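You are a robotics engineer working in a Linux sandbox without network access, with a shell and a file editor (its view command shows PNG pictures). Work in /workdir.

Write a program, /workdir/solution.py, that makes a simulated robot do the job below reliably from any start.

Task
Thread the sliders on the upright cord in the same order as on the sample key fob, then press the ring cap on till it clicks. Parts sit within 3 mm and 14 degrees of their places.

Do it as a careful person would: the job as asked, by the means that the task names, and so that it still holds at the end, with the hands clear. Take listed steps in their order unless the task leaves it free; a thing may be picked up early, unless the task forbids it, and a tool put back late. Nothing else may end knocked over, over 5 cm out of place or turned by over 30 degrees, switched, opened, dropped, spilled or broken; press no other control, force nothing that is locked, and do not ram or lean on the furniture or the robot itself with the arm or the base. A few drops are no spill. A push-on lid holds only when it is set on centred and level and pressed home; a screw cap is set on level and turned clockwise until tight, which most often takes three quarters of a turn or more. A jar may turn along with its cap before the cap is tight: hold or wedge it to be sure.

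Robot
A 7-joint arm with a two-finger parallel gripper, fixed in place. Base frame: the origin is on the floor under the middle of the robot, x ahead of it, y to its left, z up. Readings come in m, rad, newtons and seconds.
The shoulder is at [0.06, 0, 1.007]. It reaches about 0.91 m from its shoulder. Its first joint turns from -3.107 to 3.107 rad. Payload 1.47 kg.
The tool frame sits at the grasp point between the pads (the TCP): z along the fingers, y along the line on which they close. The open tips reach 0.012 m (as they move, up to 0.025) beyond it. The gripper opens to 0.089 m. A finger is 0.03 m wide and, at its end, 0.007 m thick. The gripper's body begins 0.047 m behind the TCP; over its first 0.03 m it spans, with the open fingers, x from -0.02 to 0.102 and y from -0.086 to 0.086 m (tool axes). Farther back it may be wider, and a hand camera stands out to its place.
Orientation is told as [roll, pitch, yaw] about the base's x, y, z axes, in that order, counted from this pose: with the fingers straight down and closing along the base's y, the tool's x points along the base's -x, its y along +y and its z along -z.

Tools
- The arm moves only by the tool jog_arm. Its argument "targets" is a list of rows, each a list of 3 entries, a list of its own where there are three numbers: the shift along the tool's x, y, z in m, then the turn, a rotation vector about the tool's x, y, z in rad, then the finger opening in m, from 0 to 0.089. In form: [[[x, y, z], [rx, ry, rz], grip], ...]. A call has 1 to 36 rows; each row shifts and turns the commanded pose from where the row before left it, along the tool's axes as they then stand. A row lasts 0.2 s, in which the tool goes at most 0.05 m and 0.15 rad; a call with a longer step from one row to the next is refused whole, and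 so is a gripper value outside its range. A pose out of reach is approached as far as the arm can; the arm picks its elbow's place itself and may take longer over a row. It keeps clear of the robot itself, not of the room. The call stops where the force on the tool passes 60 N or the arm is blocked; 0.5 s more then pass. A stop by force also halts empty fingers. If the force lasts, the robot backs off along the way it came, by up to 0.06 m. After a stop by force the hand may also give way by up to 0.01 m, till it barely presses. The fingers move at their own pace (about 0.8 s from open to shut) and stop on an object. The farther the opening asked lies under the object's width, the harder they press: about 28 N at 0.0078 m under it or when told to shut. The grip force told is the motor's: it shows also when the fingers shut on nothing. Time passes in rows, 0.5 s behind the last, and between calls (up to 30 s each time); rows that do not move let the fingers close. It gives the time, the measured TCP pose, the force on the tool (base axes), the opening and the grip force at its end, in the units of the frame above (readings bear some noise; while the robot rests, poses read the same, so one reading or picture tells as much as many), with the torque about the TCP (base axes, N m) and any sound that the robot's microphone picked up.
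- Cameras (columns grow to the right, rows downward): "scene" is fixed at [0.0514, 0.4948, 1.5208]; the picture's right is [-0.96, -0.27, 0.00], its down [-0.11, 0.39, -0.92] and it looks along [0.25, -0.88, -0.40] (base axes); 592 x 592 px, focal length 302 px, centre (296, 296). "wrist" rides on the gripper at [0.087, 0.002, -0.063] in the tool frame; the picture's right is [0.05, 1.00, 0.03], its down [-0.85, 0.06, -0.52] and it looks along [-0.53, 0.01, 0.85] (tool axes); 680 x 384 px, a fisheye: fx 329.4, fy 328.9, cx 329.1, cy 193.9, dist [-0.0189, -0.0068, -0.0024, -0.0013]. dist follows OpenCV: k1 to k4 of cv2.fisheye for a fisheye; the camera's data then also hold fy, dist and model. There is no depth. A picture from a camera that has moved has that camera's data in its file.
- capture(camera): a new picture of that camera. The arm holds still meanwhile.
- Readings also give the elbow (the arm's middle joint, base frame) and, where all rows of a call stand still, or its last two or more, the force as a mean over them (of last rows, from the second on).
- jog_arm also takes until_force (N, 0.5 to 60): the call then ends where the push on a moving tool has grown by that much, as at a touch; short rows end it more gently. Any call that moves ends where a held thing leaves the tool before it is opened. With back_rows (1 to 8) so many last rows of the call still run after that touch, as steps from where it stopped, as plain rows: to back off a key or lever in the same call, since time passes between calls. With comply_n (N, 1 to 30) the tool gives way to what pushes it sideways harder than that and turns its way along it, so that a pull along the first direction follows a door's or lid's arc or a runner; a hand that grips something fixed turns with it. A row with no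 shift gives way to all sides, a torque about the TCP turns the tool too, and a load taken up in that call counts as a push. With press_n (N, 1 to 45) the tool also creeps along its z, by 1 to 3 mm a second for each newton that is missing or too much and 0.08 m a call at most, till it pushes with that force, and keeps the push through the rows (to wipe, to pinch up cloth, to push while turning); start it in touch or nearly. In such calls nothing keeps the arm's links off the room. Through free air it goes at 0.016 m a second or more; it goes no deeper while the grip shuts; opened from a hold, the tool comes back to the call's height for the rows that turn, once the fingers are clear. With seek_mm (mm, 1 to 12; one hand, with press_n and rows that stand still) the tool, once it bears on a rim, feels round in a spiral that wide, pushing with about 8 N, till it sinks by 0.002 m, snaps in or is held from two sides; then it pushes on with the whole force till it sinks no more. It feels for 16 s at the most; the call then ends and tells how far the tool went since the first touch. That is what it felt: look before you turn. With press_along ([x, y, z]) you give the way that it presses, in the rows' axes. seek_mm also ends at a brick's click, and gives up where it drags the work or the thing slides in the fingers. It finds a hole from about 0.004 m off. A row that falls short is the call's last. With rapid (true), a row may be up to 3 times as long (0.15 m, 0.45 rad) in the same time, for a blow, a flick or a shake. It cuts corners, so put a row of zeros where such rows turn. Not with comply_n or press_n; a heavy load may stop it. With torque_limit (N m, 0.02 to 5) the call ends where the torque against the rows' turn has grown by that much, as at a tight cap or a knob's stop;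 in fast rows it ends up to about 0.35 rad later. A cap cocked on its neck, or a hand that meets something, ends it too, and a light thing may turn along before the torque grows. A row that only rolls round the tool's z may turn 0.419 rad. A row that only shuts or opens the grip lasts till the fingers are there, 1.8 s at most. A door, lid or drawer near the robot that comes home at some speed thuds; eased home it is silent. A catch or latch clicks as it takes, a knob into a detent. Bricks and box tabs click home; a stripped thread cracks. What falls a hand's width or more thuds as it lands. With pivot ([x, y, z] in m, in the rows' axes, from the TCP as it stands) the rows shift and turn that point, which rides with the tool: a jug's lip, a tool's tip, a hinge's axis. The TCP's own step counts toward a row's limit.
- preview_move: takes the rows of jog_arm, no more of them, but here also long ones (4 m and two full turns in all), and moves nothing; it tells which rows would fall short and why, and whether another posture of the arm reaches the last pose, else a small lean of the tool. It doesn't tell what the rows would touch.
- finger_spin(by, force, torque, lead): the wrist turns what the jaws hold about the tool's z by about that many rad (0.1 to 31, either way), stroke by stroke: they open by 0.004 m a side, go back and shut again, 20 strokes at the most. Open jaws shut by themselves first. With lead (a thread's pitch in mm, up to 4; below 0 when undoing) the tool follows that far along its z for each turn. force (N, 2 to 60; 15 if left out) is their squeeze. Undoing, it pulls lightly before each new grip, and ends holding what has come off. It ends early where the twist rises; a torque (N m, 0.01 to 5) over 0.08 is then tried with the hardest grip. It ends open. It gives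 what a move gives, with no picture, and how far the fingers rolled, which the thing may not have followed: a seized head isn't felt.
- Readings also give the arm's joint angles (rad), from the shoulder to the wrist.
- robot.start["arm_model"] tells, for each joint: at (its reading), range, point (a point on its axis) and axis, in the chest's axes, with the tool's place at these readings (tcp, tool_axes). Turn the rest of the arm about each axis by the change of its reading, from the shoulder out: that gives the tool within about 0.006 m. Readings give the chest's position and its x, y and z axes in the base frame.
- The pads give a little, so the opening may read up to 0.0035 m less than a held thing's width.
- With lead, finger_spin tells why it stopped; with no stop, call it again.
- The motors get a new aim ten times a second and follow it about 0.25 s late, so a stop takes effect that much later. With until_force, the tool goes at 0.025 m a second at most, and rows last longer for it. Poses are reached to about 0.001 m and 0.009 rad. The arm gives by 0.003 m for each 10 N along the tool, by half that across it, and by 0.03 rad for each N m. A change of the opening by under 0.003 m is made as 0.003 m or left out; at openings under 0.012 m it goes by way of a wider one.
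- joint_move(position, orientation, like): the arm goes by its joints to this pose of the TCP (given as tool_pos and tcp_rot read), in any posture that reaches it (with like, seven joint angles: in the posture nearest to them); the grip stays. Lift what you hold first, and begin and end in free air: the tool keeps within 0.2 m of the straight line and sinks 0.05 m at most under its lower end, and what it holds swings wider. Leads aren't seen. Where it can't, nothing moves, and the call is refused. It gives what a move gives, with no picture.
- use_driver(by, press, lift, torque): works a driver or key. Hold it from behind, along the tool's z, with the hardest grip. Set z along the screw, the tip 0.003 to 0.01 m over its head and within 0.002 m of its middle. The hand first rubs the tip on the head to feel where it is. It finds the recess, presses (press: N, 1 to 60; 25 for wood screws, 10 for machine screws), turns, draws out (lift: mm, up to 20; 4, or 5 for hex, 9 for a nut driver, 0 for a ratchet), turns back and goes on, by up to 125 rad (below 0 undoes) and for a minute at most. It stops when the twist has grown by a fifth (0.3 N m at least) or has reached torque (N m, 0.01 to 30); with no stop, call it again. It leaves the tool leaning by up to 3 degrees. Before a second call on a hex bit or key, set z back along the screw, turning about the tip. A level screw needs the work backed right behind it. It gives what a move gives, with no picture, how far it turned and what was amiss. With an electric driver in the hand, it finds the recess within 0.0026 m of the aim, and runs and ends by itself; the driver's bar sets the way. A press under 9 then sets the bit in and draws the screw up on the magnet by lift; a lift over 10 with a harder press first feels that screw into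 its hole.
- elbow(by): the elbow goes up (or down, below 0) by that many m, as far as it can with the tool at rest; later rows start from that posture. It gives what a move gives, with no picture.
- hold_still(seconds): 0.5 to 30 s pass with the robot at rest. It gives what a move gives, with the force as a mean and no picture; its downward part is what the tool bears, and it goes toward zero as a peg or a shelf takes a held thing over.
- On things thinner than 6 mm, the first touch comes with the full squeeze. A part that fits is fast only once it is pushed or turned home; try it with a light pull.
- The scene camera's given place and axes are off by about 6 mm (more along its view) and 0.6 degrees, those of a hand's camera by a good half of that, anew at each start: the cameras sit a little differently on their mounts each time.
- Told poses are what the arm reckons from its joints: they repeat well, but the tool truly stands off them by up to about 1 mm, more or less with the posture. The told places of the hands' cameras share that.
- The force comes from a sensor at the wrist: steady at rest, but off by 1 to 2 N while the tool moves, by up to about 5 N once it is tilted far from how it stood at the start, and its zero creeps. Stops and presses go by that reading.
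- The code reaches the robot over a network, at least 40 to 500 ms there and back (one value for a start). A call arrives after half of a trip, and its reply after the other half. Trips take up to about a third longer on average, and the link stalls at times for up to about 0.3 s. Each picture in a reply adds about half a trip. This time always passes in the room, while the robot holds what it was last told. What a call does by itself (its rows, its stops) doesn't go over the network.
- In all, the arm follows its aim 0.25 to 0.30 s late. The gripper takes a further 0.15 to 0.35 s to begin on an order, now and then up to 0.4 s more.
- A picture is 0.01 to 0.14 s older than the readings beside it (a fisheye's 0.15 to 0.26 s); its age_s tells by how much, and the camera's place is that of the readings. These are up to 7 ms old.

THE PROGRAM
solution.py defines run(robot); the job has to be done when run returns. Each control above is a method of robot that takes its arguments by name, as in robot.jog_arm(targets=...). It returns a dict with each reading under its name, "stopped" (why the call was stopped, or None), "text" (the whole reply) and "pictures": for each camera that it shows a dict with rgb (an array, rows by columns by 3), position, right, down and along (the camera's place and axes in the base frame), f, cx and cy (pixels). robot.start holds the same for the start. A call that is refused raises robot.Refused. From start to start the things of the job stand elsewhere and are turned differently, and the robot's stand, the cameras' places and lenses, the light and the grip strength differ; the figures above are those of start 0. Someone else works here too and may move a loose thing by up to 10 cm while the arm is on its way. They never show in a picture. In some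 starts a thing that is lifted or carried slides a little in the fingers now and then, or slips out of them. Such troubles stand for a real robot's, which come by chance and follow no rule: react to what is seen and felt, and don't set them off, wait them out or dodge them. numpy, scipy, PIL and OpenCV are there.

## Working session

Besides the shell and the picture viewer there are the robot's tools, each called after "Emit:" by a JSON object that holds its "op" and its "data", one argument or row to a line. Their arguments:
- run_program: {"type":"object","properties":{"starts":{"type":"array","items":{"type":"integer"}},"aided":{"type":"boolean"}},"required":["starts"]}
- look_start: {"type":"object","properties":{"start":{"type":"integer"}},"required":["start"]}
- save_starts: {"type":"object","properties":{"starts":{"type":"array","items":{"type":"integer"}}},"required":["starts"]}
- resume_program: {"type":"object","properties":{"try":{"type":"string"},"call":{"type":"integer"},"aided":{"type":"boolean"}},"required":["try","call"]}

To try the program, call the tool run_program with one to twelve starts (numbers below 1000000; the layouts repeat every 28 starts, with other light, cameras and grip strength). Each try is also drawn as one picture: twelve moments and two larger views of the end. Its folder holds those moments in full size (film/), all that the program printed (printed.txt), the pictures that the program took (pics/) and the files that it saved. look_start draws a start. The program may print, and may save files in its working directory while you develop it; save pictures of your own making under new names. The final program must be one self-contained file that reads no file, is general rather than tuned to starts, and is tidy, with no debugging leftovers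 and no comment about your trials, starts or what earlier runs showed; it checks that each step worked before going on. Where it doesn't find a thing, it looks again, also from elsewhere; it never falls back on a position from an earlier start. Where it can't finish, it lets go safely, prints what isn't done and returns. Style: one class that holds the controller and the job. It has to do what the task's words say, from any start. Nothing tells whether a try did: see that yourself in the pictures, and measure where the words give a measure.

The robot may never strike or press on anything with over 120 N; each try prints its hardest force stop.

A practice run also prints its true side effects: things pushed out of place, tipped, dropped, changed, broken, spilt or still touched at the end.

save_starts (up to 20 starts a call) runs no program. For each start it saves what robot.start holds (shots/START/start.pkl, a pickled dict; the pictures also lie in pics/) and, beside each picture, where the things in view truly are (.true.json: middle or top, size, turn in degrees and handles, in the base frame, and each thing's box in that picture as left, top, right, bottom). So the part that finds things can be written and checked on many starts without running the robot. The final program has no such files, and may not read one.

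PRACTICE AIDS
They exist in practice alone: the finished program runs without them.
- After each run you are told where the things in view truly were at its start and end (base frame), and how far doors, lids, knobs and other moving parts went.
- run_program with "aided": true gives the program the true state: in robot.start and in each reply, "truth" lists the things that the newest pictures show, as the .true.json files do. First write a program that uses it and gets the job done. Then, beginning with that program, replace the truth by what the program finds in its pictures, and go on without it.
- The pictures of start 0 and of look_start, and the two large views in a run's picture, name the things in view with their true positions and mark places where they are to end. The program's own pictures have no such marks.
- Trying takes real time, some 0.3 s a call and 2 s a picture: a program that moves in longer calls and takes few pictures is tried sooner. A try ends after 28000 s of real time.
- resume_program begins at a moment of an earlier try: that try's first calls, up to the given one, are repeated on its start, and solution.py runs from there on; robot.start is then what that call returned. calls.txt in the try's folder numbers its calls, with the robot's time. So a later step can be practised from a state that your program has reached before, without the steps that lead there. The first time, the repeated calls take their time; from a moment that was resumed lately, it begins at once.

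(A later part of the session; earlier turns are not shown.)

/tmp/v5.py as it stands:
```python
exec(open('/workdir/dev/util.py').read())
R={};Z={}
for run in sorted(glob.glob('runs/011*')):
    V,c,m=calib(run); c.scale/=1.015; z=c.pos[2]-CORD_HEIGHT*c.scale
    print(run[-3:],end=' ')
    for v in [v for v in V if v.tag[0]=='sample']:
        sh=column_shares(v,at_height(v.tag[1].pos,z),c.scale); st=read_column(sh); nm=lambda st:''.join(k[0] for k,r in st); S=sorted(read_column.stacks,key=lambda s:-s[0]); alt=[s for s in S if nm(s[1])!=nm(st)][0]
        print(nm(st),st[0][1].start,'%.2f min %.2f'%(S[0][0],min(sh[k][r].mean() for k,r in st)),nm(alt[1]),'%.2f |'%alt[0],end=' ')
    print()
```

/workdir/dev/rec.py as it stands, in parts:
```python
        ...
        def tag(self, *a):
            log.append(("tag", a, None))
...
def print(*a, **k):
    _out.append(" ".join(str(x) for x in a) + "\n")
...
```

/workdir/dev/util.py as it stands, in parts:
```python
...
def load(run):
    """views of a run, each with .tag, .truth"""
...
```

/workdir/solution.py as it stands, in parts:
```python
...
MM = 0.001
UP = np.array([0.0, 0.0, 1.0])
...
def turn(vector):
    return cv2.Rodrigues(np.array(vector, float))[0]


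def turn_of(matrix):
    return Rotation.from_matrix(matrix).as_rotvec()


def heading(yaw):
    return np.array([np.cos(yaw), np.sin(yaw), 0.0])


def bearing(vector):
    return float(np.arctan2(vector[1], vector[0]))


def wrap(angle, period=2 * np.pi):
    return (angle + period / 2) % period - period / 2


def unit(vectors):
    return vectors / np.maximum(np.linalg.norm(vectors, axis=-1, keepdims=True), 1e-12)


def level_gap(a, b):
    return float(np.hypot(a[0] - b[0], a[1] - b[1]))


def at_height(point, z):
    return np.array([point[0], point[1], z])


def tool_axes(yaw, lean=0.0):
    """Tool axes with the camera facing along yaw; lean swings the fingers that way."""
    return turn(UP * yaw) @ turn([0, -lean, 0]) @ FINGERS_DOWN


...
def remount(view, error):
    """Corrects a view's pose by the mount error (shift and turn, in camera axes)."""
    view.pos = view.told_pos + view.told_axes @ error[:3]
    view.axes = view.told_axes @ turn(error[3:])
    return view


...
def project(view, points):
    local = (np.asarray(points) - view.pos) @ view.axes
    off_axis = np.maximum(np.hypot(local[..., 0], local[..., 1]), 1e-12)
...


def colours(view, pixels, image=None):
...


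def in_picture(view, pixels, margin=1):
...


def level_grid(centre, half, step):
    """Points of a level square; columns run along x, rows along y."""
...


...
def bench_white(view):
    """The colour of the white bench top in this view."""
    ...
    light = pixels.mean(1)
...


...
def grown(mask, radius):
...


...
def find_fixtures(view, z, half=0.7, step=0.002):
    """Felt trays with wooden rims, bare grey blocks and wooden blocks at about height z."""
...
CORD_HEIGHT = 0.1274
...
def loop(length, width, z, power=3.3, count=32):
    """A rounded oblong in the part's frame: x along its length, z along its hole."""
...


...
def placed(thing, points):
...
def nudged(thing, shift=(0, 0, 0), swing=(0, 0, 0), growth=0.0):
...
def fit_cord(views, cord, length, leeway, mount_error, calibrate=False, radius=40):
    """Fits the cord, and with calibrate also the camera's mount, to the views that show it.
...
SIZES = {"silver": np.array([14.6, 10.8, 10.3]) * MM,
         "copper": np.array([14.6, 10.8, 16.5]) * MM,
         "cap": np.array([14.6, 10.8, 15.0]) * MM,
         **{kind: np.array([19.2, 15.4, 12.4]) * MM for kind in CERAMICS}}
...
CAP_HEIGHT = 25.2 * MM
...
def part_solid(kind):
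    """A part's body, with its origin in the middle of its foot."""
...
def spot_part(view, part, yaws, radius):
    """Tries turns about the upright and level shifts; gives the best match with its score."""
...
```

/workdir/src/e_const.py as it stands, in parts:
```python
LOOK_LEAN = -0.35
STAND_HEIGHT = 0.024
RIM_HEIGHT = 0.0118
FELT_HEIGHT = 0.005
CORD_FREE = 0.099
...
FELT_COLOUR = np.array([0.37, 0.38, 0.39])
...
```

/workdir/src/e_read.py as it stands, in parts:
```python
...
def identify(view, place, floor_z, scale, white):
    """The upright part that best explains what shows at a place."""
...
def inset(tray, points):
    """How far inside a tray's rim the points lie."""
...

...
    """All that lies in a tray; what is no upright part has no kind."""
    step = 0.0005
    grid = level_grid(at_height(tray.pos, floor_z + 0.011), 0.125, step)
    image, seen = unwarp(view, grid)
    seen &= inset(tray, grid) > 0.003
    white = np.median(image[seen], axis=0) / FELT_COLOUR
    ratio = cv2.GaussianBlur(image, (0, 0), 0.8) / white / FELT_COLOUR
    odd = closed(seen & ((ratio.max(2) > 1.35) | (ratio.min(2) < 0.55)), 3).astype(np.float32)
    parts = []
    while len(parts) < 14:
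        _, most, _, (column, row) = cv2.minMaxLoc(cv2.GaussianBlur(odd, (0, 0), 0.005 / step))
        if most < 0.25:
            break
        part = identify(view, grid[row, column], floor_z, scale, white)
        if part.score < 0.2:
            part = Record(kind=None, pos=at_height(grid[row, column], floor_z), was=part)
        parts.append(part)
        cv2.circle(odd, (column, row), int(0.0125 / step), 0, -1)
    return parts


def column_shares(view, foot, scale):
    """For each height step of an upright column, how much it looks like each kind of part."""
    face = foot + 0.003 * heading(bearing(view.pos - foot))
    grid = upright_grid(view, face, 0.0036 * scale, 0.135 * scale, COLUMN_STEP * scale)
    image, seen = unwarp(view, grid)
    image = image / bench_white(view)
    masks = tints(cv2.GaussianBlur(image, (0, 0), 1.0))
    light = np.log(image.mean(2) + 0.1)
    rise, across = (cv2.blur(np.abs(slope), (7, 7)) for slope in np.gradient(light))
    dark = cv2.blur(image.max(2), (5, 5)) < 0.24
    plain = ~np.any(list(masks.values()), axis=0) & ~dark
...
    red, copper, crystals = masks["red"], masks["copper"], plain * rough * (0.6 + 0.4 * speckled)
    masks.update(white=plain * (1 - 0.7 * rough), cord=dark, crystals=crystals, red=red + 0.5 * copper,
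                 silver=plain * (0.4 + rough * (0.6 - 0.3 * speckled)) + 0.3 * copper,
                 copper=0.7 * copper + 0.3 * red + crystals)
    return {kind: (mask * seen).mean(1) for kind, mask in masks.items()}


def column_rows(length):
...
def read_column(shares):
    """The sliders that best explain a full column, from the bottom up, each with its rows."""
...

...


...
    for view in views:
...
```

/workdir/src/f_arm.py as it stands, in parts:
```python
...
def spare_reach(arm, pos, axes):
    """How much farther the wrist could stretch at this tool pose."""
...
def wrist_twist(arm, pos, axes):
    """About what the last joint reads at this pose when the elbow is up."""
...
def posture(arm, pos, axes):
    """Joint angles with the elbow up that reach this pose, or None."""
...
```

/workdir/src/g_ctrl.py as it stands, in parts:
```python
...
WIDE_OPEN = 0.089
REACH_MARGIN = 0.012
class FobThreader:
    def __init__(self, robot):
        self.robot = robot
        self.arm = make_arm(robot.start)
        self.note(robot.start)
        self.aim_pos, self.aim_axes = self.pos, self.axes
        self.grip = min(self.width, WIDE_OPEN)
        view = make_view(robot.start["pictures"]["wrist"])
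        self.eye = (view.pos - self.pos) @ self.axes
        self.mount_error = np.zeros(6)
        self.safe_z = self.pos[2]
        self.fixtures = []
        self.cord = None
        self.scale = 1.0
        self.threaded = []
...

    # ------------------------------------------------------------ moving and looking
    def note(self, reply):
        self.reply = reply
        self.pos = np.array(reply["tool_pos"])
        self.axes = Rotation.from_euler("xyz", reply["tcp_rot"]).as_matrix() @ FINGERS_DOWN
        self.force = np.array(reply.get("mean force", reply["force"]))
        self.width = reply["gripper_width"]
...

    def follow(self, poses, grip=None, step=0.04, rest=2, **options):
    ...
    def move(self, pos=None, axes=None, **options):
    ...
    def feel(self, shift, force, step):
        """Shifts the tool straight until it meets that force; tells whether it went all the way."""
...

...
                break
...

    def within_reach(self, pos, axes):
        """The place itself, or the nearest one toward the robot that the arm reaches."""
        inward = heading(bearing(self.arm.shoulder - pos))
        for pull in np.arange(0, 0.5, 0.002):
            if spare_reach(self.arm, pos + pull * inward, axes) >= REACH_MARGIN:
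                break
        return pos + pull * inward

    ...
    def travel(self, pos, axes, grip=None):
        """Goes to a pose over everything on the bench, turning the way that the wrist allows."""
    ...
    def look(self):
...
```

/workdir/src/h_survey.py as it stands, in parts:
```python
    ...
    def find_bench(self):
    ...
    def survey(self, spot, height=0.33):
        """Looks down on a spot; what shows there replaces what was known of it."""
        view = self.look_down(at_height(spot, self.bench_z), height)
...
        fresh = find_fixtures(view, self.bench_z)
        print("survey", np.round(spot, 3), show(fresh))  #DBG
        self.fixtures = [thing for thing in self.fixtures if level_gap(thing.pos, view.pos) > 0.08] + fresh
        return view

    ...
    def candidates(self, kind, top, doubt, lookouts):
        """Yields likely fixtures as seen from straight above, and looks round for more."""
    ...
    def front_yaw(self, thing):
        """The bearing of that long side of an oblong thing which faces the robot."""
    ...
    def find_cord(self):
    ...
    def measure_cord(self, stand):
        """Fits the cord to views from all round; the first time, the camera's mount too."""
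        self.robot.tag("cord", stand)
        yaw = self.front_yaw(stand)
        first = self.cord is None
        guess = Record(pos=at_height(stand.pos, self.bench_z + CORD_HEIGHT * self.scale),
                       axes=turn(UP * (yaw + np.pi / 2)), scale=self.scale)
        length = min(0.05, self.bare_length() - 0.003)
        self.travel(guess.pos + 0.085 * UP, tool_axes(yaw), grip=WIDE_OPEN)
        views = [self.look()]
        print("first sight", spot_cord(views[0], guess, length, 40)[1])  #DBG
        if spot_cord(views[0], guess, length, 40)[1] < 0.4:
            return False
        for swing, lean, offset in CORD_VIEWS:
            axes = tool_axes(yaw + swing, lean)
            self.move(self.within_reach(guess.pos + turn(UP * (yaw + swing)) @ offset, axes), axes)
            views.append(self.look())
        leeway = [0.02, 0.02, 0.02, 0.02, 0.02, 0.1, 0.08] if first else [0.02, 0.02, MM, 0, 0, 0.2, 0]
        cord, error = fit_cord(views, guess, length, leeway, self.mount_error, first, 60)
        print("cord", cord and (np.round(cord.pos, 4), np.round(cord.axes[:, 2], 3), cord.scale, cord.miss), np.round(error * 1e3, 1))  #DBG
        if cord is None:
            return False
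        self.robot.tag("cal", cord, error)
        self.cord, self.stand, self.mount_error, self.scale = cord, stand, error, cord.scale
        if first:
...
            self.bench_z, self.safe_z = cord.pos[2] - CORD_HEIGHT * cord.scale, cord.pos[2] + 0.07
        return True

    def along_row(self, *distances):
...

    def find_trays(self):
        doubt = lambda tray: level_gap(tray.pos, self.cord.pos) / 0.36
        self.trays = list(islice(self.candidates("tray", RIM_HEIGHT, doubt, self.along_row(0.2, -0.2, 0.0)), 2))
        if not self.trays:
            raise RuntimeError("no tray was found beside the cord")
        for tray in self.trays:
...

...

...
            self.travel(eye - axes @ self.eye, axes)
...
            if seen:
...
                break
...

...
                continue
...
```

```bash
cd /workdir && python3 - <<'E'
s=open('/workdir/src/e_read.py').read()
s=s.replace('''    rough, speckled = np.clip(rise / 0.03 - 0.6, 0, 1), np.clip(2 * across / (rise + 0.01) - 0.8, 0, 1)
''','''    rough = np.clip((rise + across - 0.02) / 0.025, 0, 1)
    speckled = np.clip(2 * across / (rise + 0.01) - 0.8, 0, 1)
''').replace("rough * (0.6 - 0.4 * speckled)","rough * (0.6 - 0.3 * speckled)").replace("(0.5 + 0.5 * speckled)","(0.6 + 0.4 * speckled)")
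open('/workdir/src/e_read.py','w').write(s)
s=open('/workdir/src/g_ctrl.py').read()
s=s.replace('''        self.threaded = []
''','''        self.threaded = []
        self.overviews = []
        self.clutter = np.zeros((0, 3))
        self.sample = None
        self.held = None
        self.clicked = False
''').replace('''        self.width = reply["gripper_width"]
''','''        self.width = reply["gripper_width"]
        if reply.get("stopped") or "heard" in reply.get("text", ""): print("   !", reply["t"], reply["stopped"], [l for l in reply["text"].splitlines() if "heard" in l], self.force, self.width)  #DBG
''').replace('''    def within_reach(''','''    def settle(self, point, goal, tolerance):
        """Eases a point of the tool down to the goal until it reads as over it."""
        for _ in range(6):
            self.move(goal + 0.004 * UP - self.aim_axes @ point, rest=0)
            self.move(goal - self.aim_axes @ point, step=0.0015)
            miss = at_height(self.pos + self.axes @ point - goal, 0)
            print("   settle", np.round(miss[:2] * 1e3, 2), np.round(turn_of(self.axes @ self.aim_axes.T), 3))  #DBG
            if np.linalg.norm(miss) < tolerance:
                break
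            self.aim_pos = self.aim_pos + 0.8 * miss

    def within_reach(''')
open('/workdir/src/g_ctrl.py','w').write(s)
s=open('/workdir/src/h_survey.py').read()
s=s.replace('''        fresh = find_fixtures(view, self.bench_z)
''','''        self.overviews.append(view)
        fresh = find_fixtures(view, self.bench_z)
''').replace('''        if first:
''','''        if first:
            self.overviews = [remount(view, error) for view in self.overviews + views]
''')
s=s[:s.index('    def find_trays')]+'''    def find_trays(self):
        doubt = lambda tray: level_gap(tray.pos, self.cord.pos) / 0.36
        self.trays = list(islice(self.candidates("tray", RIM_HEIGHT, doubt, self.along_row(0.2, -0.2, 0.0)), 2))
        if not self.trays:
            raise RuntimeError("no tray was found beside the cord")
        for tray in self.trays:
            self.scan(tray)

    def floor_z(self):
        return self.bench_z + FELT_HEIGHT * self.scale

    def scan(self, tray):
        """Sees afresh where a tray stands and what lies in it."""
        self.robot.tag("scan", tray)
        for height in (0.225, 0.33, 0.225):
            axes = tool_axes(self.front_yaw(tray), LOOK_LEAN)
            eye = at_height(tray.pos, self.bench_z + height) - 0.012 * heading(self.front_yaw(tray))
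            self.travel(eye - axes @ self.eye, axes)
            view = self.look()
            seen = [thing for thing in find_fixtures(view, self.bench_z + RIM_HEIGHT * self.scale, 0.24, MM)
                    if thing.kind == "tray" and level_gap(thing.pos, tray.pos) < 0.13
                    and np.abs(thing.size - tray.size).max() < 0.008]
            moved = level_gap(seen[0].pos, tray.pos) if seen else np.inf
            if seen:
                tray.pos, tray.yaw = seen[0].pos, seen[0].yaw
            if moved < 0.015 and height < 0.3:
                break
        tray.parts = find_parts(view, tray, self.floor_z(), self.scale)
        print("scan", round(moved, 4), [(p.kind, round(getattr(p, "was", p).score, 2)) for p in tray.parts])  #DBG

    def touch_felt(self):
        """Feels for a tray's floor, whose depth under the cord's tip also tells the things' size."""
        for spot in islice(self.free_spots(self.trays), 3):
            axes = tool_axes(bearing(self.arm.shoulder - spot))
            pos = spot + (FINGERTIP + 0.008) * UP
            if not self.reaches(pos, axes) or min(clearance(self.obstacles(), pos, axes, 0.004)) < 0.004:
                continue
            self.travel(pos + 0.025 * UP, axes, grip=0.004)
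            if self.feel(-0.025 * UP, 4, 0.004) and not self.feel(-0.018 * UP, 2.5, 0.0007):
                floor = self.pos[2] - FINGERTIP
                print("felt", round((floor - self.floor_z()) * 1e3, 1), self.force, floor)  #DBG
                if abs(floor - self.floor_z()) < 0.006:
                    self.scale = self.cord.scale = (self.cord.pos[2] - floor) / (CORD_HEIGHT - FELT_HEIGHT)
                    self.bench_z = floor - FELT_HEIGHT * self.scale
                    return

    def look_at_column(self, foot, swing):
        """A level-ish view of a cord, from the robot's side but swung round it."""
        yaw = bearing(foot - self.arm.shoulder) + swing
        axes = tool_axes(yaw, 0.55)
        eye = at_height(foot - 0.15 * heading(yaw), self.bench_z + 0.135)
        self.travel(eye - axes @ self.eye, axes, grip=WIDE_OPEN)
        return column_shares(self.look(), at_height(foot, self.bench_z), self.scale)

    def read_sample(self):
        """The sample's sliders from the bottom up; also notes which way its crystals face."""
        def doubt(block):
            in_tray = any(inset(tray, block.pos) > -0.02 for tray in self.trays)
            return level_gap(block.pos, self.cord.pos) / 0.62 + in_tray

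        side = np.sign((min(self.trays, key=lambda tray: tray.size[0]).pos - self.cord.pos) @ self.cord.axes[:, 0])
        for spread in (0.25, 0.1, 0.35):
            for block in self.candidates("sample", 0.02, doubt, self.along_row(0.36 * side, 0.5 * side, -0.4 * side)):
                self.robot.tag("sample", block)
                swing = wrap(bearing(self.cord.axes[:, 1]) - bearing(block.pos - self.arm.shoulder))
                swing = np.copysign(max(abs(swing), 0.35 + spread), swing)
                views = [self.look_at_column(block.pos, swing + way * spread) for way in (-1, 1)]
                shares = {kind: (views[0][kind] + views[1][kind]) / 2 for kind in views[0]}
                stack = read_column(shares)
                print("sample", [(k, round(float(shares[k][r].mean()), 2)) for k, r in stack])  #DBG
                if all(shares[kind][rows].mean() > 0.5 for kind, rows in stack):
                    self.sample = block
                    self.crystals_front = all(shares["crystals"][rows].mean() > 0.2
                                              for kind, rows in stack if kind == "copper")
                    return [kind for kind, _ in stack]
        raise RuntimeError("the sample key fob could not be read")
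'''
open('/workdir/src/h_survey.py','w').write(s)
s=open('/workdir/src/e_read.py').read()
s=s.replace("def find_parts(view, tray, scale):","def find_parts(view, tray, floor_z, scale):").replace("tray.floor_z","floor_z")
s+='''

def sparkle(view, part, side):
    """How pale one wide face of a copper slider is against the felt beside it."""
    _, width, height = SIZES["copper"]
    face = np.array([[x, side * (width / 2 + MM / 2), z]
                     for x in np.linspace(-3, 3, 13) * MM for z in np.linspace(0.25, 0.75, 17) * height])
    pale = colours(view, project(view, placed(part, face)))[:, 2]
    felt = colours(view, project(view, placed(part, loop(0.04, 0.04, 0.0))))[:, 2]
    return np.percentile(pale, 80) / np.median(felt)


def tall_clutter(views, points):
    """Those of the points behind which no view shows the pale bench."""
    votes, free = np.zeros(len(points)), np.zeros(len(points), bool)
    for view in views:
        pale = ~grown((view.rgb / bench_white(view)).min(2) < 0.62, 2)
        pixels = project(view, points)
        seen = in_picture(view, pixels)
        columns, rows = np.round(pixels[seen]).astype(int).T
        free[seen] |= pale[rows, columns]
        votes += seen
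    return points[~free & (votes >= 4)]
'''
open('/workdir/src/e_read.py','w').write(s)
E
cat >> src/e_const.py <<'E'
FINGERTIP = 0.025
PAD_HALF = 0.012
E
cat >> src/f_arm.py <<'E'


def clearance(points, pos, axes, opening):
    """How far the points lie from the pads, and from the rest of the hand."""
    local = (points - pos) @ axes
    local[:, 1] = np.abs(local[:, 1])
    half = opening / 2
    boxes = np.array([[(-0.013, half, 0.005), (0.013, half + 0.008, FINGERTIP)],
                      [(-0.015, half, -0.012), (0.015, half + 0.016, 0.005)],
                      [(-0.02, 0, -0.047), (0.02, 0.07, -0.012)],
                      [(-0.045, 0, -0.25), (0.045, 0.08, -0.047)],
                      [(0.0, 0, -0.16), (0.11, 0.055, -0.047)]])
    outside = np.maximum(boxes[:, :1] - local, local - boxes[:, 1:])
    gaps = (np.linalg.norm(np.maximum(outside, 0), axis=2) + np.minimum(outside.max(2), 0)).min(1)
    return gaps[:2].min(), gaps[2:].min()


def fence(thing, size, heights):
    """Points round the upright sides of an oblong thing."""
    corners = np.array([[1, 1], [-1, 1], [-1, -1], [1, -1], [1, 1]]) * size / 2
    edge = np.vstack([np.linspace(a, b, int(np.linalg.norm(b - a) / 0.004) + 2)
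                      for a, b in zip(corners, corners[1:])]) @ turn(UP * thing.yaw)[:, :2].T
    return np.vstack([edge + at_height(thing.pos, z) for z in heights])


def post(foot, diameter, height):
    """Points round an upright round thing."""
    return np.vstack([foot + loop(diameter, diameter, z, 2, 12)
                      for z in np.linspace(0, height, int(height / 0.012) + 2)])
E
cat > src/i_plan.py <<'E'

    # ------------------------------------------------------------ choosing a grasp

    def find_clutter(self):
        """Notes what stands up behind the trays, where the hand's body passes."""
        along, behind, rise = np.meshgrid(np.arange(-0.4, 0.4, 0.004), np.arange(0.04, 0.24, 0.004), [0.05, 0.065])
        points = at_height(self.cord.pos, self.bench_z) + np.stack([along, behind, rise], -1).reshape(-1, 3) @ self.cord.axes.T
        points = points[np.all([inset(tray, points) < -0.025 for tray in self.trays], axis=0)]
        points = tall_clutter(self.overviews, points)
        self.clutter = np.vstack([points, points + 0.018 * UP])
        self.robot.tag("clutter", self.clutter)

    def obstacles(self, but=None):
        """Points on everything that the hand has to miss, but for the part at that place."""
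        points = [self.clutter]
        for block, middle, height in [(self.stand, self.cord, 0.13), (self.sample, self.sample, 0.143)]:
            if block is not None:
                points += [fence(block, block.size, [self.bench_z + STAND_HEIGHT]),
                           post(at_height(middle.pos, self.bench_z), 0.02, height * self.scale)]
        for tray in self.trays:
            rim = self.bench_z + RIM_HEIGHT * self.scale
            points += [fence(tray, tray.size, [rim - 0.004, rim]), fence(tray, tray.size + 0.013, [rim])]
            for part in tray.parts:
                if but is None or level_gap(part.pos, but) > 0.007:
                    points.append(post(part.pos, 0.028, 0.015) if part.kind is None
                                  else placed(part, part_solid(part.kind)[::2]))
                    if part.kind == "cap":
                        points.append(post(part.pos, 0.011, CAP_HEIGHT * self.scale))
        return np.vstack(points)

    def free_spots(self, trays):
        """Spots of bare felt, the roomiest and nearest first."""
        rated = []
        for tray in trays:
            for spot in level_grid(at_height(tray.pos, self.floor_z()), 0.084, 0.012).reshape(-1, 3):
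                room = min([inset(tray, spot)] + [level_gap(spot, part.pos) - 0.01 for part in tray.parts])
                if room > 0.018:
                    rated.append((0.1 * level_gap(spot, self.arm.shoulder) - min(room, 0.032), spot))
        return [spot for _, spot in sorted(rated, key=lambda pair: pair[0])]

    def reaches(self, pos, axes):
        return spare_reach(self.arm, pos, axes) >= REACH_MARGIN and posture(self.arm, pos, axes) is not None

    def grasps(self, part):
        """The ways to take an upright part by its sides, the best first."""
        size = SIZES[part.kind] * self.scale
        points = self.obstacles(part.pos)
        points = points[np.linalg.norm(points - part.pos, axis=1) < 0.22]
        found = []
        for quarter, lean, slide, gap, play in product(range(4), (0.0, -0.15, -0.3, -0.45, 0.2),
                                                       (0.0, -0.004, 0.004, -0.007, 0.007),
                                                       (0.0012, 0.008), (0.009, 0.005)):
            axes = tool_axes(bearing(part.axes[:, 0]) + quarter * np.pi / 2, lean)
            rise = gap + PAD_HALF * abs(np.sin(lean)) - slide * np.sin(lean)
            cover, width = size[2] - rise, size[1 - quarter % 2]
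            pos = part.pos + rise * UP - axes @ [slide, 0, FINGERTIP]
            if cover < 0.002 or spare_reach(self.arm, pos, axes) < REACH_MARGIN:
                continue
            pads, body = clearance(points, pos, axes, width + play)
            cost = (0.6 * (quarter % 2) + abs(lean) + 60 * abs(slide) + (play < 0.006) * 0.3
                    + 300 * max(0, 0.008 - cover) + 30 * gap + 500 * max(0, 0.003 - pads)
                    + 100 * max(0, 0.02 - body) + 2 * max(0, abs(wrist_twist(self.arm, pos, axes)) - 2.2))
            if pads > -0.001 and body > -0.004:
                found.append(Record(pos=pos, axes=axes, width=width, opening=width + play, cost=cost,
                                    firm=cover > 0.004 and pads > 0.001 and body > 0.003,
                                    hold=(part.pos - pos) @ axes, part_axes=axes.T @ part.axes, kind=part.kind))
        return sorted(found, key=lambda grasp: grasp.cost + 2 * (not grasp.firm))

    def threading_axes(self, grasp):
        """Tool axes that bring a part so held over the cord the right way round, or None."""
        flips = [0.0, np.pi] if grasp.kind != "copper" else [0.0 if self.crystals_front else np.pi]
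        options = [turn(UP * (bearing(self.cord.axes[:, 0]) + flip)) @ grasp.part_axes.T for flip in flips]
        for axes in sorted(options, key=lambda axes: abs(wrist_twist(self.arm, self.cord.pos, axes))):
            if self.reaches(self.cord.pos + 0.012 * UP - axes @ grasp.hold, axes):
                return axes
        return None

    def direct_grasp(self, part):
        """The best firm grasp with which the part can also be threaded, or None."""
        return next((grasp for grasp in self.grasps(part) if grasp.firm
                     and self.threading_axes(grasp) is not None and self.reaches(grasp.pos, grasp.axes)), None)

    def any_grasp(self, part):
        grasp = self.direct_grasp(part) or next(
            (grasp for grasp in self.grasps(part) if self.reaches(grasp.pos, grasp.axes)), None)
        if grasp is None:
            raise RuntimeError(f"the {part.kind} part lies where the fingers cannot take it")
        return grasp
E
cat > src/j_work.py <<'E'

    # ------------------------------------------------------------ picking

    def locate(self, kind):
        """A part of this kind, just seen standing in a tray."""
        for tray in sorted(self.trays, key=lambda tray: all(part.kind != kind for part in tray.parts)):
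            self.scan(tray)
            parts = [part for part in tray.parts if part.kind == kind]
            if parts:
                return min(parts, key=lambda part: getattr(self.direct_grasp(part), "cost", np.inf))
        raise RuntimeError(f"no {kind} part was found")

    def crystal_side(self, part):
        """The level direction in which a copper slider's crystals face."""
        toward = bearing(self.arm.shoulder - part.pos)
        axes = tool_axes(toward + wrap(bearing(part.axes[:, 0]) - toward, np.pi), LOOK_LEAN)
        evidence = 0.0
        self.robot.tag("crystals", part)
        for side in (-1, 1):
            self.travel(at_height(part.pos + 0.11 * side * part.axes[:, 1] - axes @ self.eye, self.safe_z), axes)
            view = self.look()
            slant = max(0.0, side * unit(view.pos - part.pos) @ part.axes[:, 1])
            evidence += side * slant ** 2 * np.log(sparkle(view, spot_part(view, part, [0.0], 2), side) / 0.9)
            print("   sparkle", side, round(slant, 2), sparkle(view, spot_part(view, part, [0.0], 2), side))  #DBG
        return np.copysign(1, evidence) * part.axes[:, 1]

    def look_closely(self, part, grasp):
        """The part as seen from straight above, with the hand turned as for the grasp."""
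        axes = tool_axes(bearing(grasp.axes[:, 1]) - np.pi / 2, LOOK_LEAN)
        for height in np.arange(0.16, 0.25, 0.01):
            pos = self.within_reach(part.pos + height * UP - axes @ self.eye, axes)
            if min(clearance(self.obstacles(), pos, axes, grasp.opening)) > 0.012:
                break
        self.robot.tag("close", part, grasp)
        self.travel(pos, axes, grip=grasp.opening)
        view = self.look()
        felt = np.median(colours(view, project(view, part.pos + loop(0.034, 0.034, 0.0))), axis=0)
        seen = identify(view, part.pos + 0.011 * UP, part.pos[2], self.scale, felt / FELT_COLOUR)
        print("   close", round(height, 2), seen.kind, round(seen.score, 2), seen.second, np.round((seen.pos - part.pos) * 1e3, 1), round(np.degrees(wrap(bearing(seen.axes[:, 0]) - bearing(part.axes[:, 0]), np.pi))))  #DBG
        if seen.kind != part.kind or seen.score < 0.18:
            raise RuntimeError(f"the {part.kind} part is not where it was seen")
        return seen if seen.axes[:, 0] @ part.axes[:, 0] > 0 else nudged(seen, swing=np.pi * UP)

    def pick(self, part):
        if part.kind == "copper" and self.crystal_side(part) @ part.axes[:, 1] > 0:
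            part = nudged(part, swing=np.pi * UP)
        part = self.look_closely(part, self.any_grasp(part))
        grasp = self.any_grasp(part)
        print("   grasp", grasp.firm, round(grasp.cost, 2), "lean", round(float(-np.arcsin(grasp.axes[2, 0])), 2), "w", round(grasp.width, 4), round(grasp.opening, 4), np.round(grasp.hold, 4), "twist", round(wrist_twist(self.arm, grasp.pos, grasp.axes), 2))  #DBG
        if grasp.axes[:, 1] @ self.aim_axes[:, 1] > 0.9:
            self.move(grasp.pos + 0.04 * UP, grasp.axes, grip=grasp.opening, step=0.02, rest=0)
        else:
            self.travel(grasp.pos + 0.04 * UP, grasp.axes, grip=grasp.opening)
        self.settle(grasp.hold, part.pos + 0.028 * UP, 0.0007)
        if not self.feel(-0.028 * UP, 4, 0.003):
            if (self.pos - grasp.pos)[2] > 0.002:
                raise RuntimeError("a finger met something beside the part")
            self.move(self.aim_pos + MM * UP)
        self.move(grip=0.0)
        print("   shut", self.width, np.round((part.pos - self.pos) @ self.axes - grasp.hold, 4), self.force)  #DBG
        if abs(self.width - grasp.width) > 0.002:
            self.move(grip=grasp.opening)
            raise RuntimeError(f"the fingers did not close on the {part.kind} part")
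        grasp.hold = (part.pos - self.pos) @ self.axes * [1, 0, 1]
        self.held = grasp
        self.robot.tag("held", part, grasp); self.look()  #DBG
        if not self.move(self.aim_pos + 0.035 * UP, step=0.01, rest=0):
            raise RuntimeError(f"the {part.kind} part was not lifted")

    def holding(self):
        return self.held is not None and self.width > 0.004

    def set_down(self):
        """Stands the held part on bare felt, turned so that it can be taken well."""
        grasp = self.held
        tray = min(self.trays, key=lambda tray: level_gap(tray.pos, self.arm.shoulder))
        self.scan(tray)
        points = self.obstacles()
        for spot, swing in product(self.free_spots([tray])[:12], (0.0, 0.8, -0.8, 1.6, -1.6, 2.3, -2.3)):
            spin = bearing(self.arm.shoulder - spot) + swing + np.pi / 2 - bearing(grasp.axes[:, 1])
            axes = turn(UP * spin) @ grasp.axes
            pos = spot - axes @ grasp.hold
            part = Record(kind=grasp.kind, pos=spot, axes=axes @ grasp.part_axes, scale=self.scale)
            if (self.reaches(pos, axes) and min(clearance(points, pos, axes, grasp.opening)) > 0.003
                    and self.direct_grasp(part)):
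                break
        else:
            raise RuntimeError("there is no room to set the part down")
        self.travel(pos + 0.025 * UP, axes)
        if not self.feel(-0.028 * UP, 2.5, 0.0015):
            self.move(self.aim_pos + 0.0005 * UP)
        self.let_go()

    def let_go(self):
        self.move(grip=self.width + 0.009)
        self.held = None

    def fetch(self, kind):
        """Takes a part of this kind so that it can be threaded, moving it first if need be."""
        for _ in range(3):
            self.pick(self.locate(kind))
            if self.held.firm and self.threading_axes(self.held) is not None:
                return
            self.set_down()
        raise RuntimeError(f"no grasp of the {kind} part reaches the cord")

    # ------------------------------------------------------------ threading

    def bare_length(self):
        return (CORD_FREE - sum(SIZES[kind][2] for kind in self.threaded)) * self.scale

    def start_on_cord(self):
        """Brings the held part over the cord's tip and eases it on."""
        grasp, axes = self.held, self.threading_axes(self.held)
        ahead = heading(bearing(axes[:, 1]) - np.pi / 2)
        self.robot.tag("check", grasp, self.cord)
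        self.travel(self.cord.pos + 0.015 * UP + 0.035 * ahead - axes @ grasp.hold, axes)
        cord, _ = fit_cord([self.look()], self.cord, 0.008, [0.002, 0.002, 0, 0, 0, 0, 0], self.mount_error, radius=14)
        if cord is None:
            raise RuntimeError("the cord's tip is not where it was")
        print("   cord now", np.round((cord.pos - self.cord.pos) @ self.cord.axes * 1e3, 2), "twist", round(self.reply["joint angles"][6], 2))  #DBG
        self.move(cord.pos + 0.012 * UP - axes @ grasp.hold, step=0.015, rest=0)
        self.settle(grasp.hold, cord.pos + 0.004 * UP, 0.0003)
        self.robot.tag("over", grasp, cord); self.look()  #DBG
        went = self.feel(-0.01 * UP, 2.5, 0.0007)
        print("   in", went, np.round((self.pos + self.axes @ grasp.hold - cord.pos) @ cord.axes * 1e3, 2), self.force)  #DBG
        self.robot.tag("in", grasp, cord); self.look()  #DBG
        if not went:
            raise RuntimeError(f"the {grasp.kind} part caught on the cord's tip")

    def depth_on_cord(self):
        return (self.cord.pos - self.pos - self.axes @ self.held.hold)[2]

    def slide_down(self):
        self.feel((self.depth_on_cord() - min(0.05, self.bare_length() - 0.002)) * UP, 5, 0.004)
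        self.let_go()

    def press_cap(self):
        for force in (10, 20, 30, 38, 45):
            self.move(rest=15, press_n=force)
            print("   press", force, self.force, round(self.depth_on_cord() * 1e3, 1), self.width, self.reply["text"][-200:] if force == 10 else "")  #DBG
            self.robot.tag("press"); self.look()  #DBG
            self.aim_pos = at_height(self.aim_pos, self.pos[2])
            if "click" in self.reply["text"]:
                self.clicked = True
                break
        self.move(rest=8, press_n=1)
        self.aim_pos = at_height(self.aim_pos, self.pos[2])
        self.let_go()

    def is_seated(self, kind):
        self.robot.tag("stack", self.cord, self.bench_z, self.threaded + [kind])
        shares = self.look_at_column(self.cord.pos, np.copysign(0.7, self.reply["joint angles"][6]))
        row = column_rows(CORD_HEIGHT - self.bare_length() / self.scale)
        rows = slice(row + 7, row + column_rows(SIZES[kind][2]) - 5)
        print("   seated", kind, shares[kind if kind != "cap" else "white"][rows].mean(), shares["cord"][rows].mean(), shares["crystals"][rows].mean())  #DBG
        return shares["cord"][rows].mean() < 0.5

    def add(self, kind):
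        for _ in range(5):
            print("ADD", kind, self.reply["t"])  #DBG
            try:
                self.fetch(kind)
                self.start_on_cord()
                self.press_cap() if kind == "cap" else self.slide_down()
            except RuntimeError as trouble:
                print(f"Trying again: {trouble}.")
                self.rise()
                if self.holding():
                    self.set_down()
                self.held = None
            if self.is_seated(kind):
                self.threaded.append(kind)
                return
        raise RuntimeError(f"the {kind} part could not be put on the cord")

    def job(self):
        self.find_bench()
        self.find_cord()
        self.find_trays()
        self.touch_felt()
        order = self.read_sample()
        self.find_clutter()
        for kind in order + ["cap"]:
            self.add(kind)
        self.rise()


def run(robot):
    FobThreader(robot).job()
E
python3 /tmp/v5.py | cut -c1-120; cat src/*.py dev/rec.py > solution.py; python3 -c "import solution"
cat > dev/build.sh <<'E'
cd /workdir; cat src/*.py dev/rec.py > solution.py; python3 -c "import solution"
E
```

```text
112 
114 stwcrts 75 0.97 min 0.90 stscrts 0.89 | stwcrts 74 0.95 min 0.81 stwcrtw 0.87 | 
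118 stwcrts 85 0.96 min 0.80 wtwcrts 0.89 | stwcrts 85 0.97 min 0.84 stscrts 0.89 | 
123 stwcrts 85 0.96 min 0.79 stscrts 0.88 | stwcrts 81 0.95 min 0.81 stscrts 0.88 | 
125 stwcrts 82 0.96 min 0.88 wtwcrts 0.88 | stwcrts 81 0.95 min 0.85 stscrts 0.87 | 
127 stwcrts 82 0.95 min 0.83 stscrts 0.88 | stwcrts 84 0.87 min 0.63 stscrts 0.81 | 
135 stwcrts 83 0.97 min 0.90 stscrts 0.90 | stwcrts 82 0.97 min 0.90 stscrts 0.89 | 
139 stwcrts 82 0.94 min 0.76 wtwcrts 0.86 | stwcrts 81 0.97 min 0.89 stscrts 0.89 | 
```

Emit:
{"op": "run_program", "data": {
  "starts": [112,123],
  "aided": true
}}

```text
start 112: the program ran to its end; ended at 645 s after 360 calls; force stops 1, the hardest at 69 N; side effects: none; picture: runs/012_start112/film.png
truly, at the start (base frame, m): silver grooved slider middle [0.593, -0.027, 0.811], turned -21.0 degrees; teal ceramic slider middle [0.604, -0.38, 0.812], turned 110.0 degrees; white ceramic slider middle [0.587, -0.055, 0.812], turned -174.0 degrees; copper crystal slider middle [0.608, -0.346, 0.814], turned 125.0 degrees; red ceramic slider middle [0.64, -0.025, 0.812], turned -124.0 degrees; teal ceramic slider middle [0.65, -0.111, 0.812], turned 146.0 degrees; silver grooved slider middle [0.602, -0.429, 0.811], turned -52.0 degrees; ring cap middle [0.564, -0.379, 0.818], turned -89.0 degrees
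truly, at the end (base frame, m): silver grooved slider middle [0.66, -0.252, 0.902], turned -92.0 degrees; teal ceramic slider middle [0.661, -0.252, 0.842], turned 91.0 degrees; white ceramic slider middle [0.661, -0.252, 0.853], turned 91.0 degrees; copper crystal slider middle [0.661, -0.252, 0.867], turned -95.0 degrees; red ceramic slider middle [0.661, -0.252, 0.88], turned -95.0 degrees; teal ceramic slider middle [0.66, -0.252, 0.892], turned 88.0 degrees; silver grooved slider middle [0.661, -0.252, 0.832], turned -81.0 degrees; ring cap middle [0.661, -0.252, 0.922], turned -88.0 degrees; upright leather cord middle [0.661, -0.252, 0.865], turned -92.0 degrees; glue cap middle [0.765, -0.154, 0.866], turned -47.0 degrees; findings tray middle [0.6, -0.383, 0.807], turned -125.0 degrees; blue ceramic slider middle [0.602, -0.114, 0.812], turned -98.0 degrees; glue bottle middle [0.765, -0.154, 0.84], turned -47.0 degrees; bead tray middle [0.635, -0.069, 0.808], turned -98.0 degrees; polishing cloth middle [0.84, -0.287, 0.803], its own corners [[0.77, -0.228, 0.803], [0.784, -0.351, 0.803], [0.906, -0.344, 0.803], [0.893, -0.221, 0.803]], 100% lying open; silver ribbed magnetic clasp half middle [0.796, -0.077, 0.807], turned -124.0 degrees
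truly, parts that move: kitchen scale tare button slides from 0 (shut) to 2 (open) mm: -0 at the start, -0 to -0 on the way, -0 at the end; turntable switch slides from 0 (shut) to 24 (open) mm: 0 at the start, 0 to 0 on the way, 0 at the end

start 123: the program ran to its end; ended at 605 s after 354 calls; force stops 0; side effects: none; picture: runs/012_start123/film.png
truly, at the start (base frame, m): silver grooved slider middle [0.534, -0.058, 0.819], turned -103.0 degrees; teal ceramic slider middle [0.553, -0.443, 0.82], turned -176.0 degrees; white ceramic slider middle [0.57, -0.158, 0.82], turned -102.0 degrees; copper crystal slider middle [0.521, -0.503, 0.822], turned 94.0 degrees; red ceramic slider middle [0.519, -0.127, 0.82], turned -94.0 degrees; teal ceramic slider middle [0.558, -0.092, 0.82], turned -148.0 degrees; silver grooved slider middle [0.49, -0.467, 0.819], turned -141.0 degrees; ring cap middle [0.539, -0.525, 0.827], turned -72.0 degrees; upright leather cord middle [0.563, -0.308, 0.88], turned -92.0 degrees
truly, at the end (base frame, m): silver grooved slider middle [0.563, -0.308, 0.922], turned -92.0 degrees; teal ceramic slider middle [0.562, -0.308, 0.854], turned 90.0 degrees; white ceramic slider middle [0.563, -0.308, 0.867], turned -88.0 degrees; copper crystal slider middle [0.562, -0.308, 0.882], turned -91.0 degrees; red ceramic slider middle [0.563, -0.308, 0.897], turned -92.0 degrees; teal ceramic slider middle [0.562, -0.308, 0.91], turned 89.0 degrees; silver grooved slider middle [0.563, -0.308, 0.842], turned 88.0 degrees; ring cap middle [0.563, -0.308, 0.943], turned -92.0 degrees; upright leather cord middle [0.563, -0.308, 0.88], turned -93.0 degrees; glue cap middle [0.666, -0.231, 0.881], turned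 -32.0 degrees; glue bottle middle [0.666, -0.231, 0.851], turned -32.0 degrees; blue ceramic slider middle [0.506, -0.162, 0.82], turned -99.0 degrees; findings tray middle [0.522, -0.481, 0.814], turned -89.0 degrees; bead tray middle [0.539, -0.116, 0.814], turned -99.0 degrees; polishing cloth middle [0.741, -0.345, 0.809], its own corners [[0.672, -0.286, 0.809], [0.683, -0.409, 0.81], [0.806, -0.404, 0.809], [0.795, -0.281, 0.809]], 100% lying open; bronze ribbed magnetic clasp half middle [0.711, -0.147, 0.814], turned -112.0 degrees
truly, parts that move: turntable switch slides from 0 (shut) to 25 (open) mm: 0 at the start, 0 to 0 on the way, 0 at the end
```

```bash
cd /workdir && cat > dev/o.sh <<'E'
# compact view of a run's log
sed 's/np.float[0-9]*//g; s/array//g; s/\(\.[0-9]\{4\}\)[0-9]*/\1/g; s/  */ /g; s/[(),'"'"']//g; s/\[ /[/g; s/ \]/]/g' runs/$1/out.txt | grep -v '^survey\|^bench\|^first\|raise elbow' | cut -c1-${2:-170}
E
sh dev/o.sh 012_start112 | grep -v '^scan' | awk '/settle/{printf "%s%s ", $2,$3; next} {print}' | head -90; sh dev/o.sh 012_start123 250 | grep -A14 'ADD cap' | tail -n 6;  sh dev/o.sh 012_start123 250 | tail -n 6
```

```text
cord [0.6615 -0.2507 0.9204] [0.  -0.001 1.] 0.9559 0.2349 [1.9 0.8 0.5 -9.4 3.2 9.9]
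 ! 94.0 stopped in row 8: the force on the tool changed by as much as was asked; the commanded pose now lies on the rows line as far along as the tool got [] [-0.1 0.1 -0
felt 3.3 [-0.1 0.1 -0.1] 0.8067
sample [silver 0.84 teal 1.0 white 0.98 copper 0.93 red 1.0 teal 0.85 silver 0.7]
ADD silver 120.2
 close 0.16 silver 0.67 cap 0.0 [-0. -0.2 0.] -1
 grasp True 0.04 lean -0.0 w 0.01 0.019 [0. 0. 0.0262] twist 0.3
[-0.10.09]  shut 0.0099 [-0.0001 0.0001 0.0006] [-0.24 -0.12 -0.1]
 cord now [-0.22 0.03 -0.] twist 1.32
[-0.040.41] [-0.040.41] [-0.74-0.29] [0.260.31] [0.36-0.29] [0.46-0.19]  in True [-0.2 0.16 -5.44] [-0.1 -0.2 -0.1]
 seated silver 0.8690 0.0 0.7745
ADD teal 184.2
 close 0.18 teal 0.56 cap 0.0 [-0.3 -0.3 0.] 0
 grasp True 0.56 lean -0.0 w 0.0143 0.0233 [0. 0. 0.0262] twist 0.63
[-0.95-0.01] [0.450.29]  shut 0.0145 [0. -0.0004 0.001] [-0.46 -0.06 0.02]
 cord now [-0.11 -0.03 -0.] twist 1.32
[-0.030.34] [0.070.34] [-0.53-0.36] [0.270.64] [0.17-0.86] [-0.330.14]  in True [0.17 -0.12 -5.44] [-0.4 -0.1 0.]
 seated teal 1.0 0.0 0.0
ADD white 250.6
 close 0.16 white 0.7 silver 0.32 [0.1 -0.3 0.] 4
 grasp True 0.76 lean -0.0 w 0.0143 0.0193 [-0.007 -0. 0.0262] twist -0.21
[-0.43-0.17]  shut 0.0145 [0.0002 -0.0004 0.001] [-0.49 -0.06 2.59]
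 cord now [-0.37 0.04 -0.] twist 1.29
[-0.48-0.33] [0.520.37] [-0.45-0.18] [0.320.27] [-0.16-0.63] [-0.360.87]  in True [-0.81 -0.23 -5.17] [-0.4 0. 0.]
 seated white 0.8377 0.0 0.1390
ADD copper 317.9
 sparkle -1 0.37 1.4361
 sparkle 1 0.38 0.1888
 close 0.2 copper 0.52 cap 0.01 [0.3 -0. 0.] -4
 grasp True 0.64 lean -0.0 w 0.0136 0.0226 [0. 0. 0.0262] twist 2.06
[0.240.]  shut 0.0136 [0.0004 0.0004 0.0019] [-0.39 -0.01 0.11]
 cord now [0.13 0. 0.] twist -0.4
[0.46-0.06] [-0.240.04]  in True [0.07 -0.13 -5.94] [-0.5 0. 0.]
 seated copper 0.7437 0.0 0.1593
ADD red 387.5
 close 0.16 red 0.48 copper 0.1 [-0.5 0.3 0.] -6
 grasp True 0.04 lean -0.0 w 0.0143 0.0233 [0. 0. 0.0262] twist 2.11
[-0.78-0.09] [-0.180.51]  shut 0.0145 [0.0003 0.0005 -0.0001] [-0.25 0.13 0.37]
 cord now [-0.05 0.06 -0.] twist 1.31
[-0.170.51] [0.030.21]  in True [-0.21 0.13 -6.14] [-0.4 0.1 0.2]
 seated red 1.0 0.0 0.0
ADD teal 445.7
 close 0.16 teal 0.5 silver 0.01 [0.3 -0.2 0.] 3
 grasp True 0.45 lean -0.15 w 0.0143 0.0233 [0.0035 -0. 0.0286] twist 0.44
[0.04-0.15]  shut 0.0145 [-0.0002 -0.0004 -0.0003] [-0.3 0.01 2.45]
 cord now [-0.43 -0. -0.] twist 1.43
[-0.21-0.17]  in True [0.08 -0.21 -7.22] [0. -0.1 0.5]
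 seated teal 1.0 0.0 0.0
ADD silver 494.5
 close 0.16 silver 0.68 teal 0.0 [0.1 -0.1 0.] 0
 grasp True 0.28 lean -0.0 w 0.01 0.019 [-0.004 -0. 0.0262] twist 0.37
[0.4-0.12]  shut 0.0099 [-0. 0.0002 0.0001] [-0.29 0. 0.39]
 cord now [-0.03 0.04 -0.] twist 1.2
[-0.16-0.46] [0.440.34] [-0.26-0.46] [0.340.44] [-0.36-0.46] [0.440.54]  in True [-0.44 0.23 -5.83] [-0.4 -0.1 0.2]
 seated silver 0.9411 0.0075 0.6639
ADD cap 558.9
 close 0.16 cap 0.47 white 0.1 [0.5 -0.6 0.] 19
 grasp True 0.05 lean -0.0 w 0.01 0.019 [0. 0. 0.0262] twist 0.89
[-0.270.05]  shut 0.0099 [0.0001 -0.0006 0.0004] [-0.52 0.07 0.47]
 cord now [-0.19 -0.04 -0.] twist 1.26
[-0.27-0.3] [-0.27-0.2] [0.030.6] [-0.370.1] [0.030.1]  in True [-0.19 -0.07 -5.84] [-0.5 0.3 0.]
 press 10 [-0.81 0.54 8.6] 9.8 0.0099 2669 -0.0869 1.203]
joints allow a turn about the tools z of: [2.094 -4.538]
chest position: [-0.0002 0.0001 1.0068]
chest axes: [[1.0 0.0 0.0002] [0.0 1.0 -0.0001] [-0.0002 0.0001 1.0]]
 press 20 [-1.01 0.42 18.62] 11.0 0.0099 
 press 30 [-1.22 1. 27.42] 17.4 0.0099 
 press 38 [-2.34 1.72 37.01] 18.4 0.0099 
 ! 632.1 stopped in row 16: the force on the tool passed its limit at 69 N the readings are from after the stop; the commanded pose is now the measured one [] [-3.1 1.36 
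 press 45 [-3.1 1.36 43.74] 24.0 0.0099 
 seated cap 0.7084 0.0 0.3796
 settle [0.35 0.15] [-0.004 0.003 0.007]
 settle [0.35 0.05] [-0.004 0.003 0.007]
 settle [-0.35 -0.05] [-0.004 0.003 0.007]
 settle [-0.15 -0.05] [-0.004 0.003 0.007]
 in True [0.15 -0.14 -6.49] [0.8 0. 0.6]
 ! 577.6 None [heard: snap] [-0.18 1.22 8.2] 0.0111
heard: snap
 press 20 [-0.87 1.71 18.63] 13.5 0.0116 
 press 30 [-2.32 1.72 26.23] 27.3 0.0116 
 press 38 [-4.78 3.48 36.99] 27.9 0.0116 
 press 45 [-5.82 4.52 44.04] 28.1 0.0119 
 seated cap 0.7026 0.0 0.4225
```

```bash
cd /workdir && grep -h '^felt' runs/012*/out.txt; cat > dev/hist.py <<'E'
# changes of things over a run (aided runs only)
exec(open('/workdir/dev/util.py').read())
run='runs/'+sys.argv[1]; V=load(run); last={}
for v in V:
    for t in v.truth or []:
        if not any(n in t['name'] for n in sys.argv[2:]): continue
        key=t.get('id',t['name']); s=(np.array(t['centre']),t['yaw'],t['foot_top_z'])
        L=last.setdefault(key,[])
        if not any(np.abs(s[0]-o[0]).max()<.0015 and abs(wrap(s[1]-o[1],360))<2 for o in L):
            L.append(s); print(v.call,v.tag[0],t['name'][:10],t['centre'],t['yaw'],t['foot_top_z'])
E
python3 dev/hist.py 012_start112 'silver gro' 'tray' 'ring cap' 'upright'; python3 dev/hist.py 012_start123 'ring cap' 'upright' tray
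```

```text
felt 3.3 [-0.1  0.1 -0.1] 0.8067
felt 0.6 [ 0.2 -0.1  0.7] 0.8137
0 start silver gro [0.593, -0.027, 0.811] -21.0 [0.807, 0.816]
0 start silver gro [0.602, -0.429, 0.811] -52.0 [0.806, 0.816]
0 start ring cap [0.564, -0.379, 0.818] -89.0 [0.806, 0.83]
5 start slider tra [0.844, 0.331, 0.81] -88.0 [0.802, 0.817]
14 start bead tray [0.632, -0.071, 0.808] -98.0 [0.802, 0.813]
17 start upright le [0.661, -0.252, 0.865] -91.0 [0.809, 0.921]
17 start findings t [0.6, -0.383, 0.807] -125.0 [0.802, 0.813]
81 held silver gro [0.602, -0.429, 0.811] -57.0 [0.806, 0.816]
85 check silver gro [0.662, -0.217, 0.94] -92.0 [0.935, 0.945]
99 over silver gro [0.662, -0.252, 0.929] -92.0 [0.924, 0.934]
101 in silver gro [0.661, -0.252, 0.919] -92.0 [0.914, 0.924]
106 stack silver gro [0.661, -0.252, 0.832] -80.0 [0.827, 0.836]
261 held bead tray [0.635, -0.069, 0.808] -98.0 [0.802, 0.813]
276 stack silver gro [0.596, -0.024, 0.811] -22.0 [0.807, 0.816]
289 held silver gro [0.596, -0.024, 0.812] -25.0 [0.807, 0.816]
314 stack silver gro [0.662, -0.252, 0.902] -90.0 [0.898, 0.907]
326 held ring cap [0.563, -0.379, 0.818] -87.0 [0.806, 0.83]
330 check ring cap [0.661, -0.217, 0.947] -91.0 [0.936, 0.959]
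342 over ring cap [0.661, -0.252, 0.937] -91.0 [0.925, 0.949]
344 in ring cap [0.661, -0.252, 0.926] -91.0 [0.914, 0.938]
346 press ring cap [0.663, -0.253, 0.922] -91.0 [0.91, 0.934]
348 press silver gro [0.665, -0.253, 0.902] -90.0 [0.897, 0.907]
348 press ring cap [0.665, -0.254, 0.922] -91.0 [0.91, 0.934]
348 press upright le [0.663, -0.253, 0.865] -91.0 [0.809, 0.921]
350 press silver gro [0.667, -0.253, 0.901] -90.0 [0.896, 0.907]
350 press ring cap [0.667, -0.253, 0.922] -91.0 [0.91, 0.934]
352 press silver gro [0.669, -0.254, 0.901] -91.0 [0.896, 0.907]
352 press ring cap [0.669, -0.254, 0.922] -91.0 [0.91, 0.934]
352 press upright le [0.665, -0.253, 0.865] -91.0 [0.809, 0.921]
354 press silver gro [0.667, -0.254, 0.903] -92.0 [0.898, 0.908]
354 press ring cap [0.667, -0.255, 0.924] -91.0 [0.912, 0.936]
359 stack silver gro [0.66, -0.252, 0.902] -92.0 [0.898, 0.907]
359 stack ring cap [0.661, -0.252, 0.922] -88.0 [0.91, 0.934]
0 start ring cap [0.539, -0.525, 0.827] -72.0 [0.813, 0.84]
0 start upright le [0.563, -0.308, 0.88] -92.0 [0.817, 0.942]
6 start findings t [0.523, -0.481, 0.814] -88.0 [0.809, 0.82]
12 start bead tray [0.539, -0.111, 0.814] -99.0 [0.809, 0.82]
151 held bead tray [0.539, -0.115, 0.814] -99.0 [0.809, 0.82]
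281 close slider tra [0.755, 0.272, 0.817] -89.0 [0.809, 0.825]
324 check ring cap [0.565, -0.272, 0.97] -92.0 [0.957, 0.984]
336 over ring cap [0.563, -0.307, 0.96] -92.0 [0.946, 0.973]
338 in ring cap [0.563, -0.307, 0.949] -92.0 [0.936, 0.962]
340 press ring cap [0.564, -0.31, 0.942] -92.0 [0.929, 0.956]
342 press ring cap [0.566, -0.312, 0.942] -92.0 [0.929, 0.956]
342 press upright le [0.564, -0.31, 0.88] -92.0 [0.817, 0.942]
344 press ring cap [0.567, -0.315, 0.942] -92.0 [0.928, 0.956]
346 press ring cap [0.567, -0.317, 0.942] -92.0 [0.928, 0.956]
346 press upright le [0.565, -0.312, 0.879] -92.0 [0.816, 0.943]
348 press ring cap [0.569, -0.317, 0.942] -92.0 [0.928, 0.956]
353 stack ring cap [0.563, -0.308, 0.943] -92.0 [0.929, 0.956]
```

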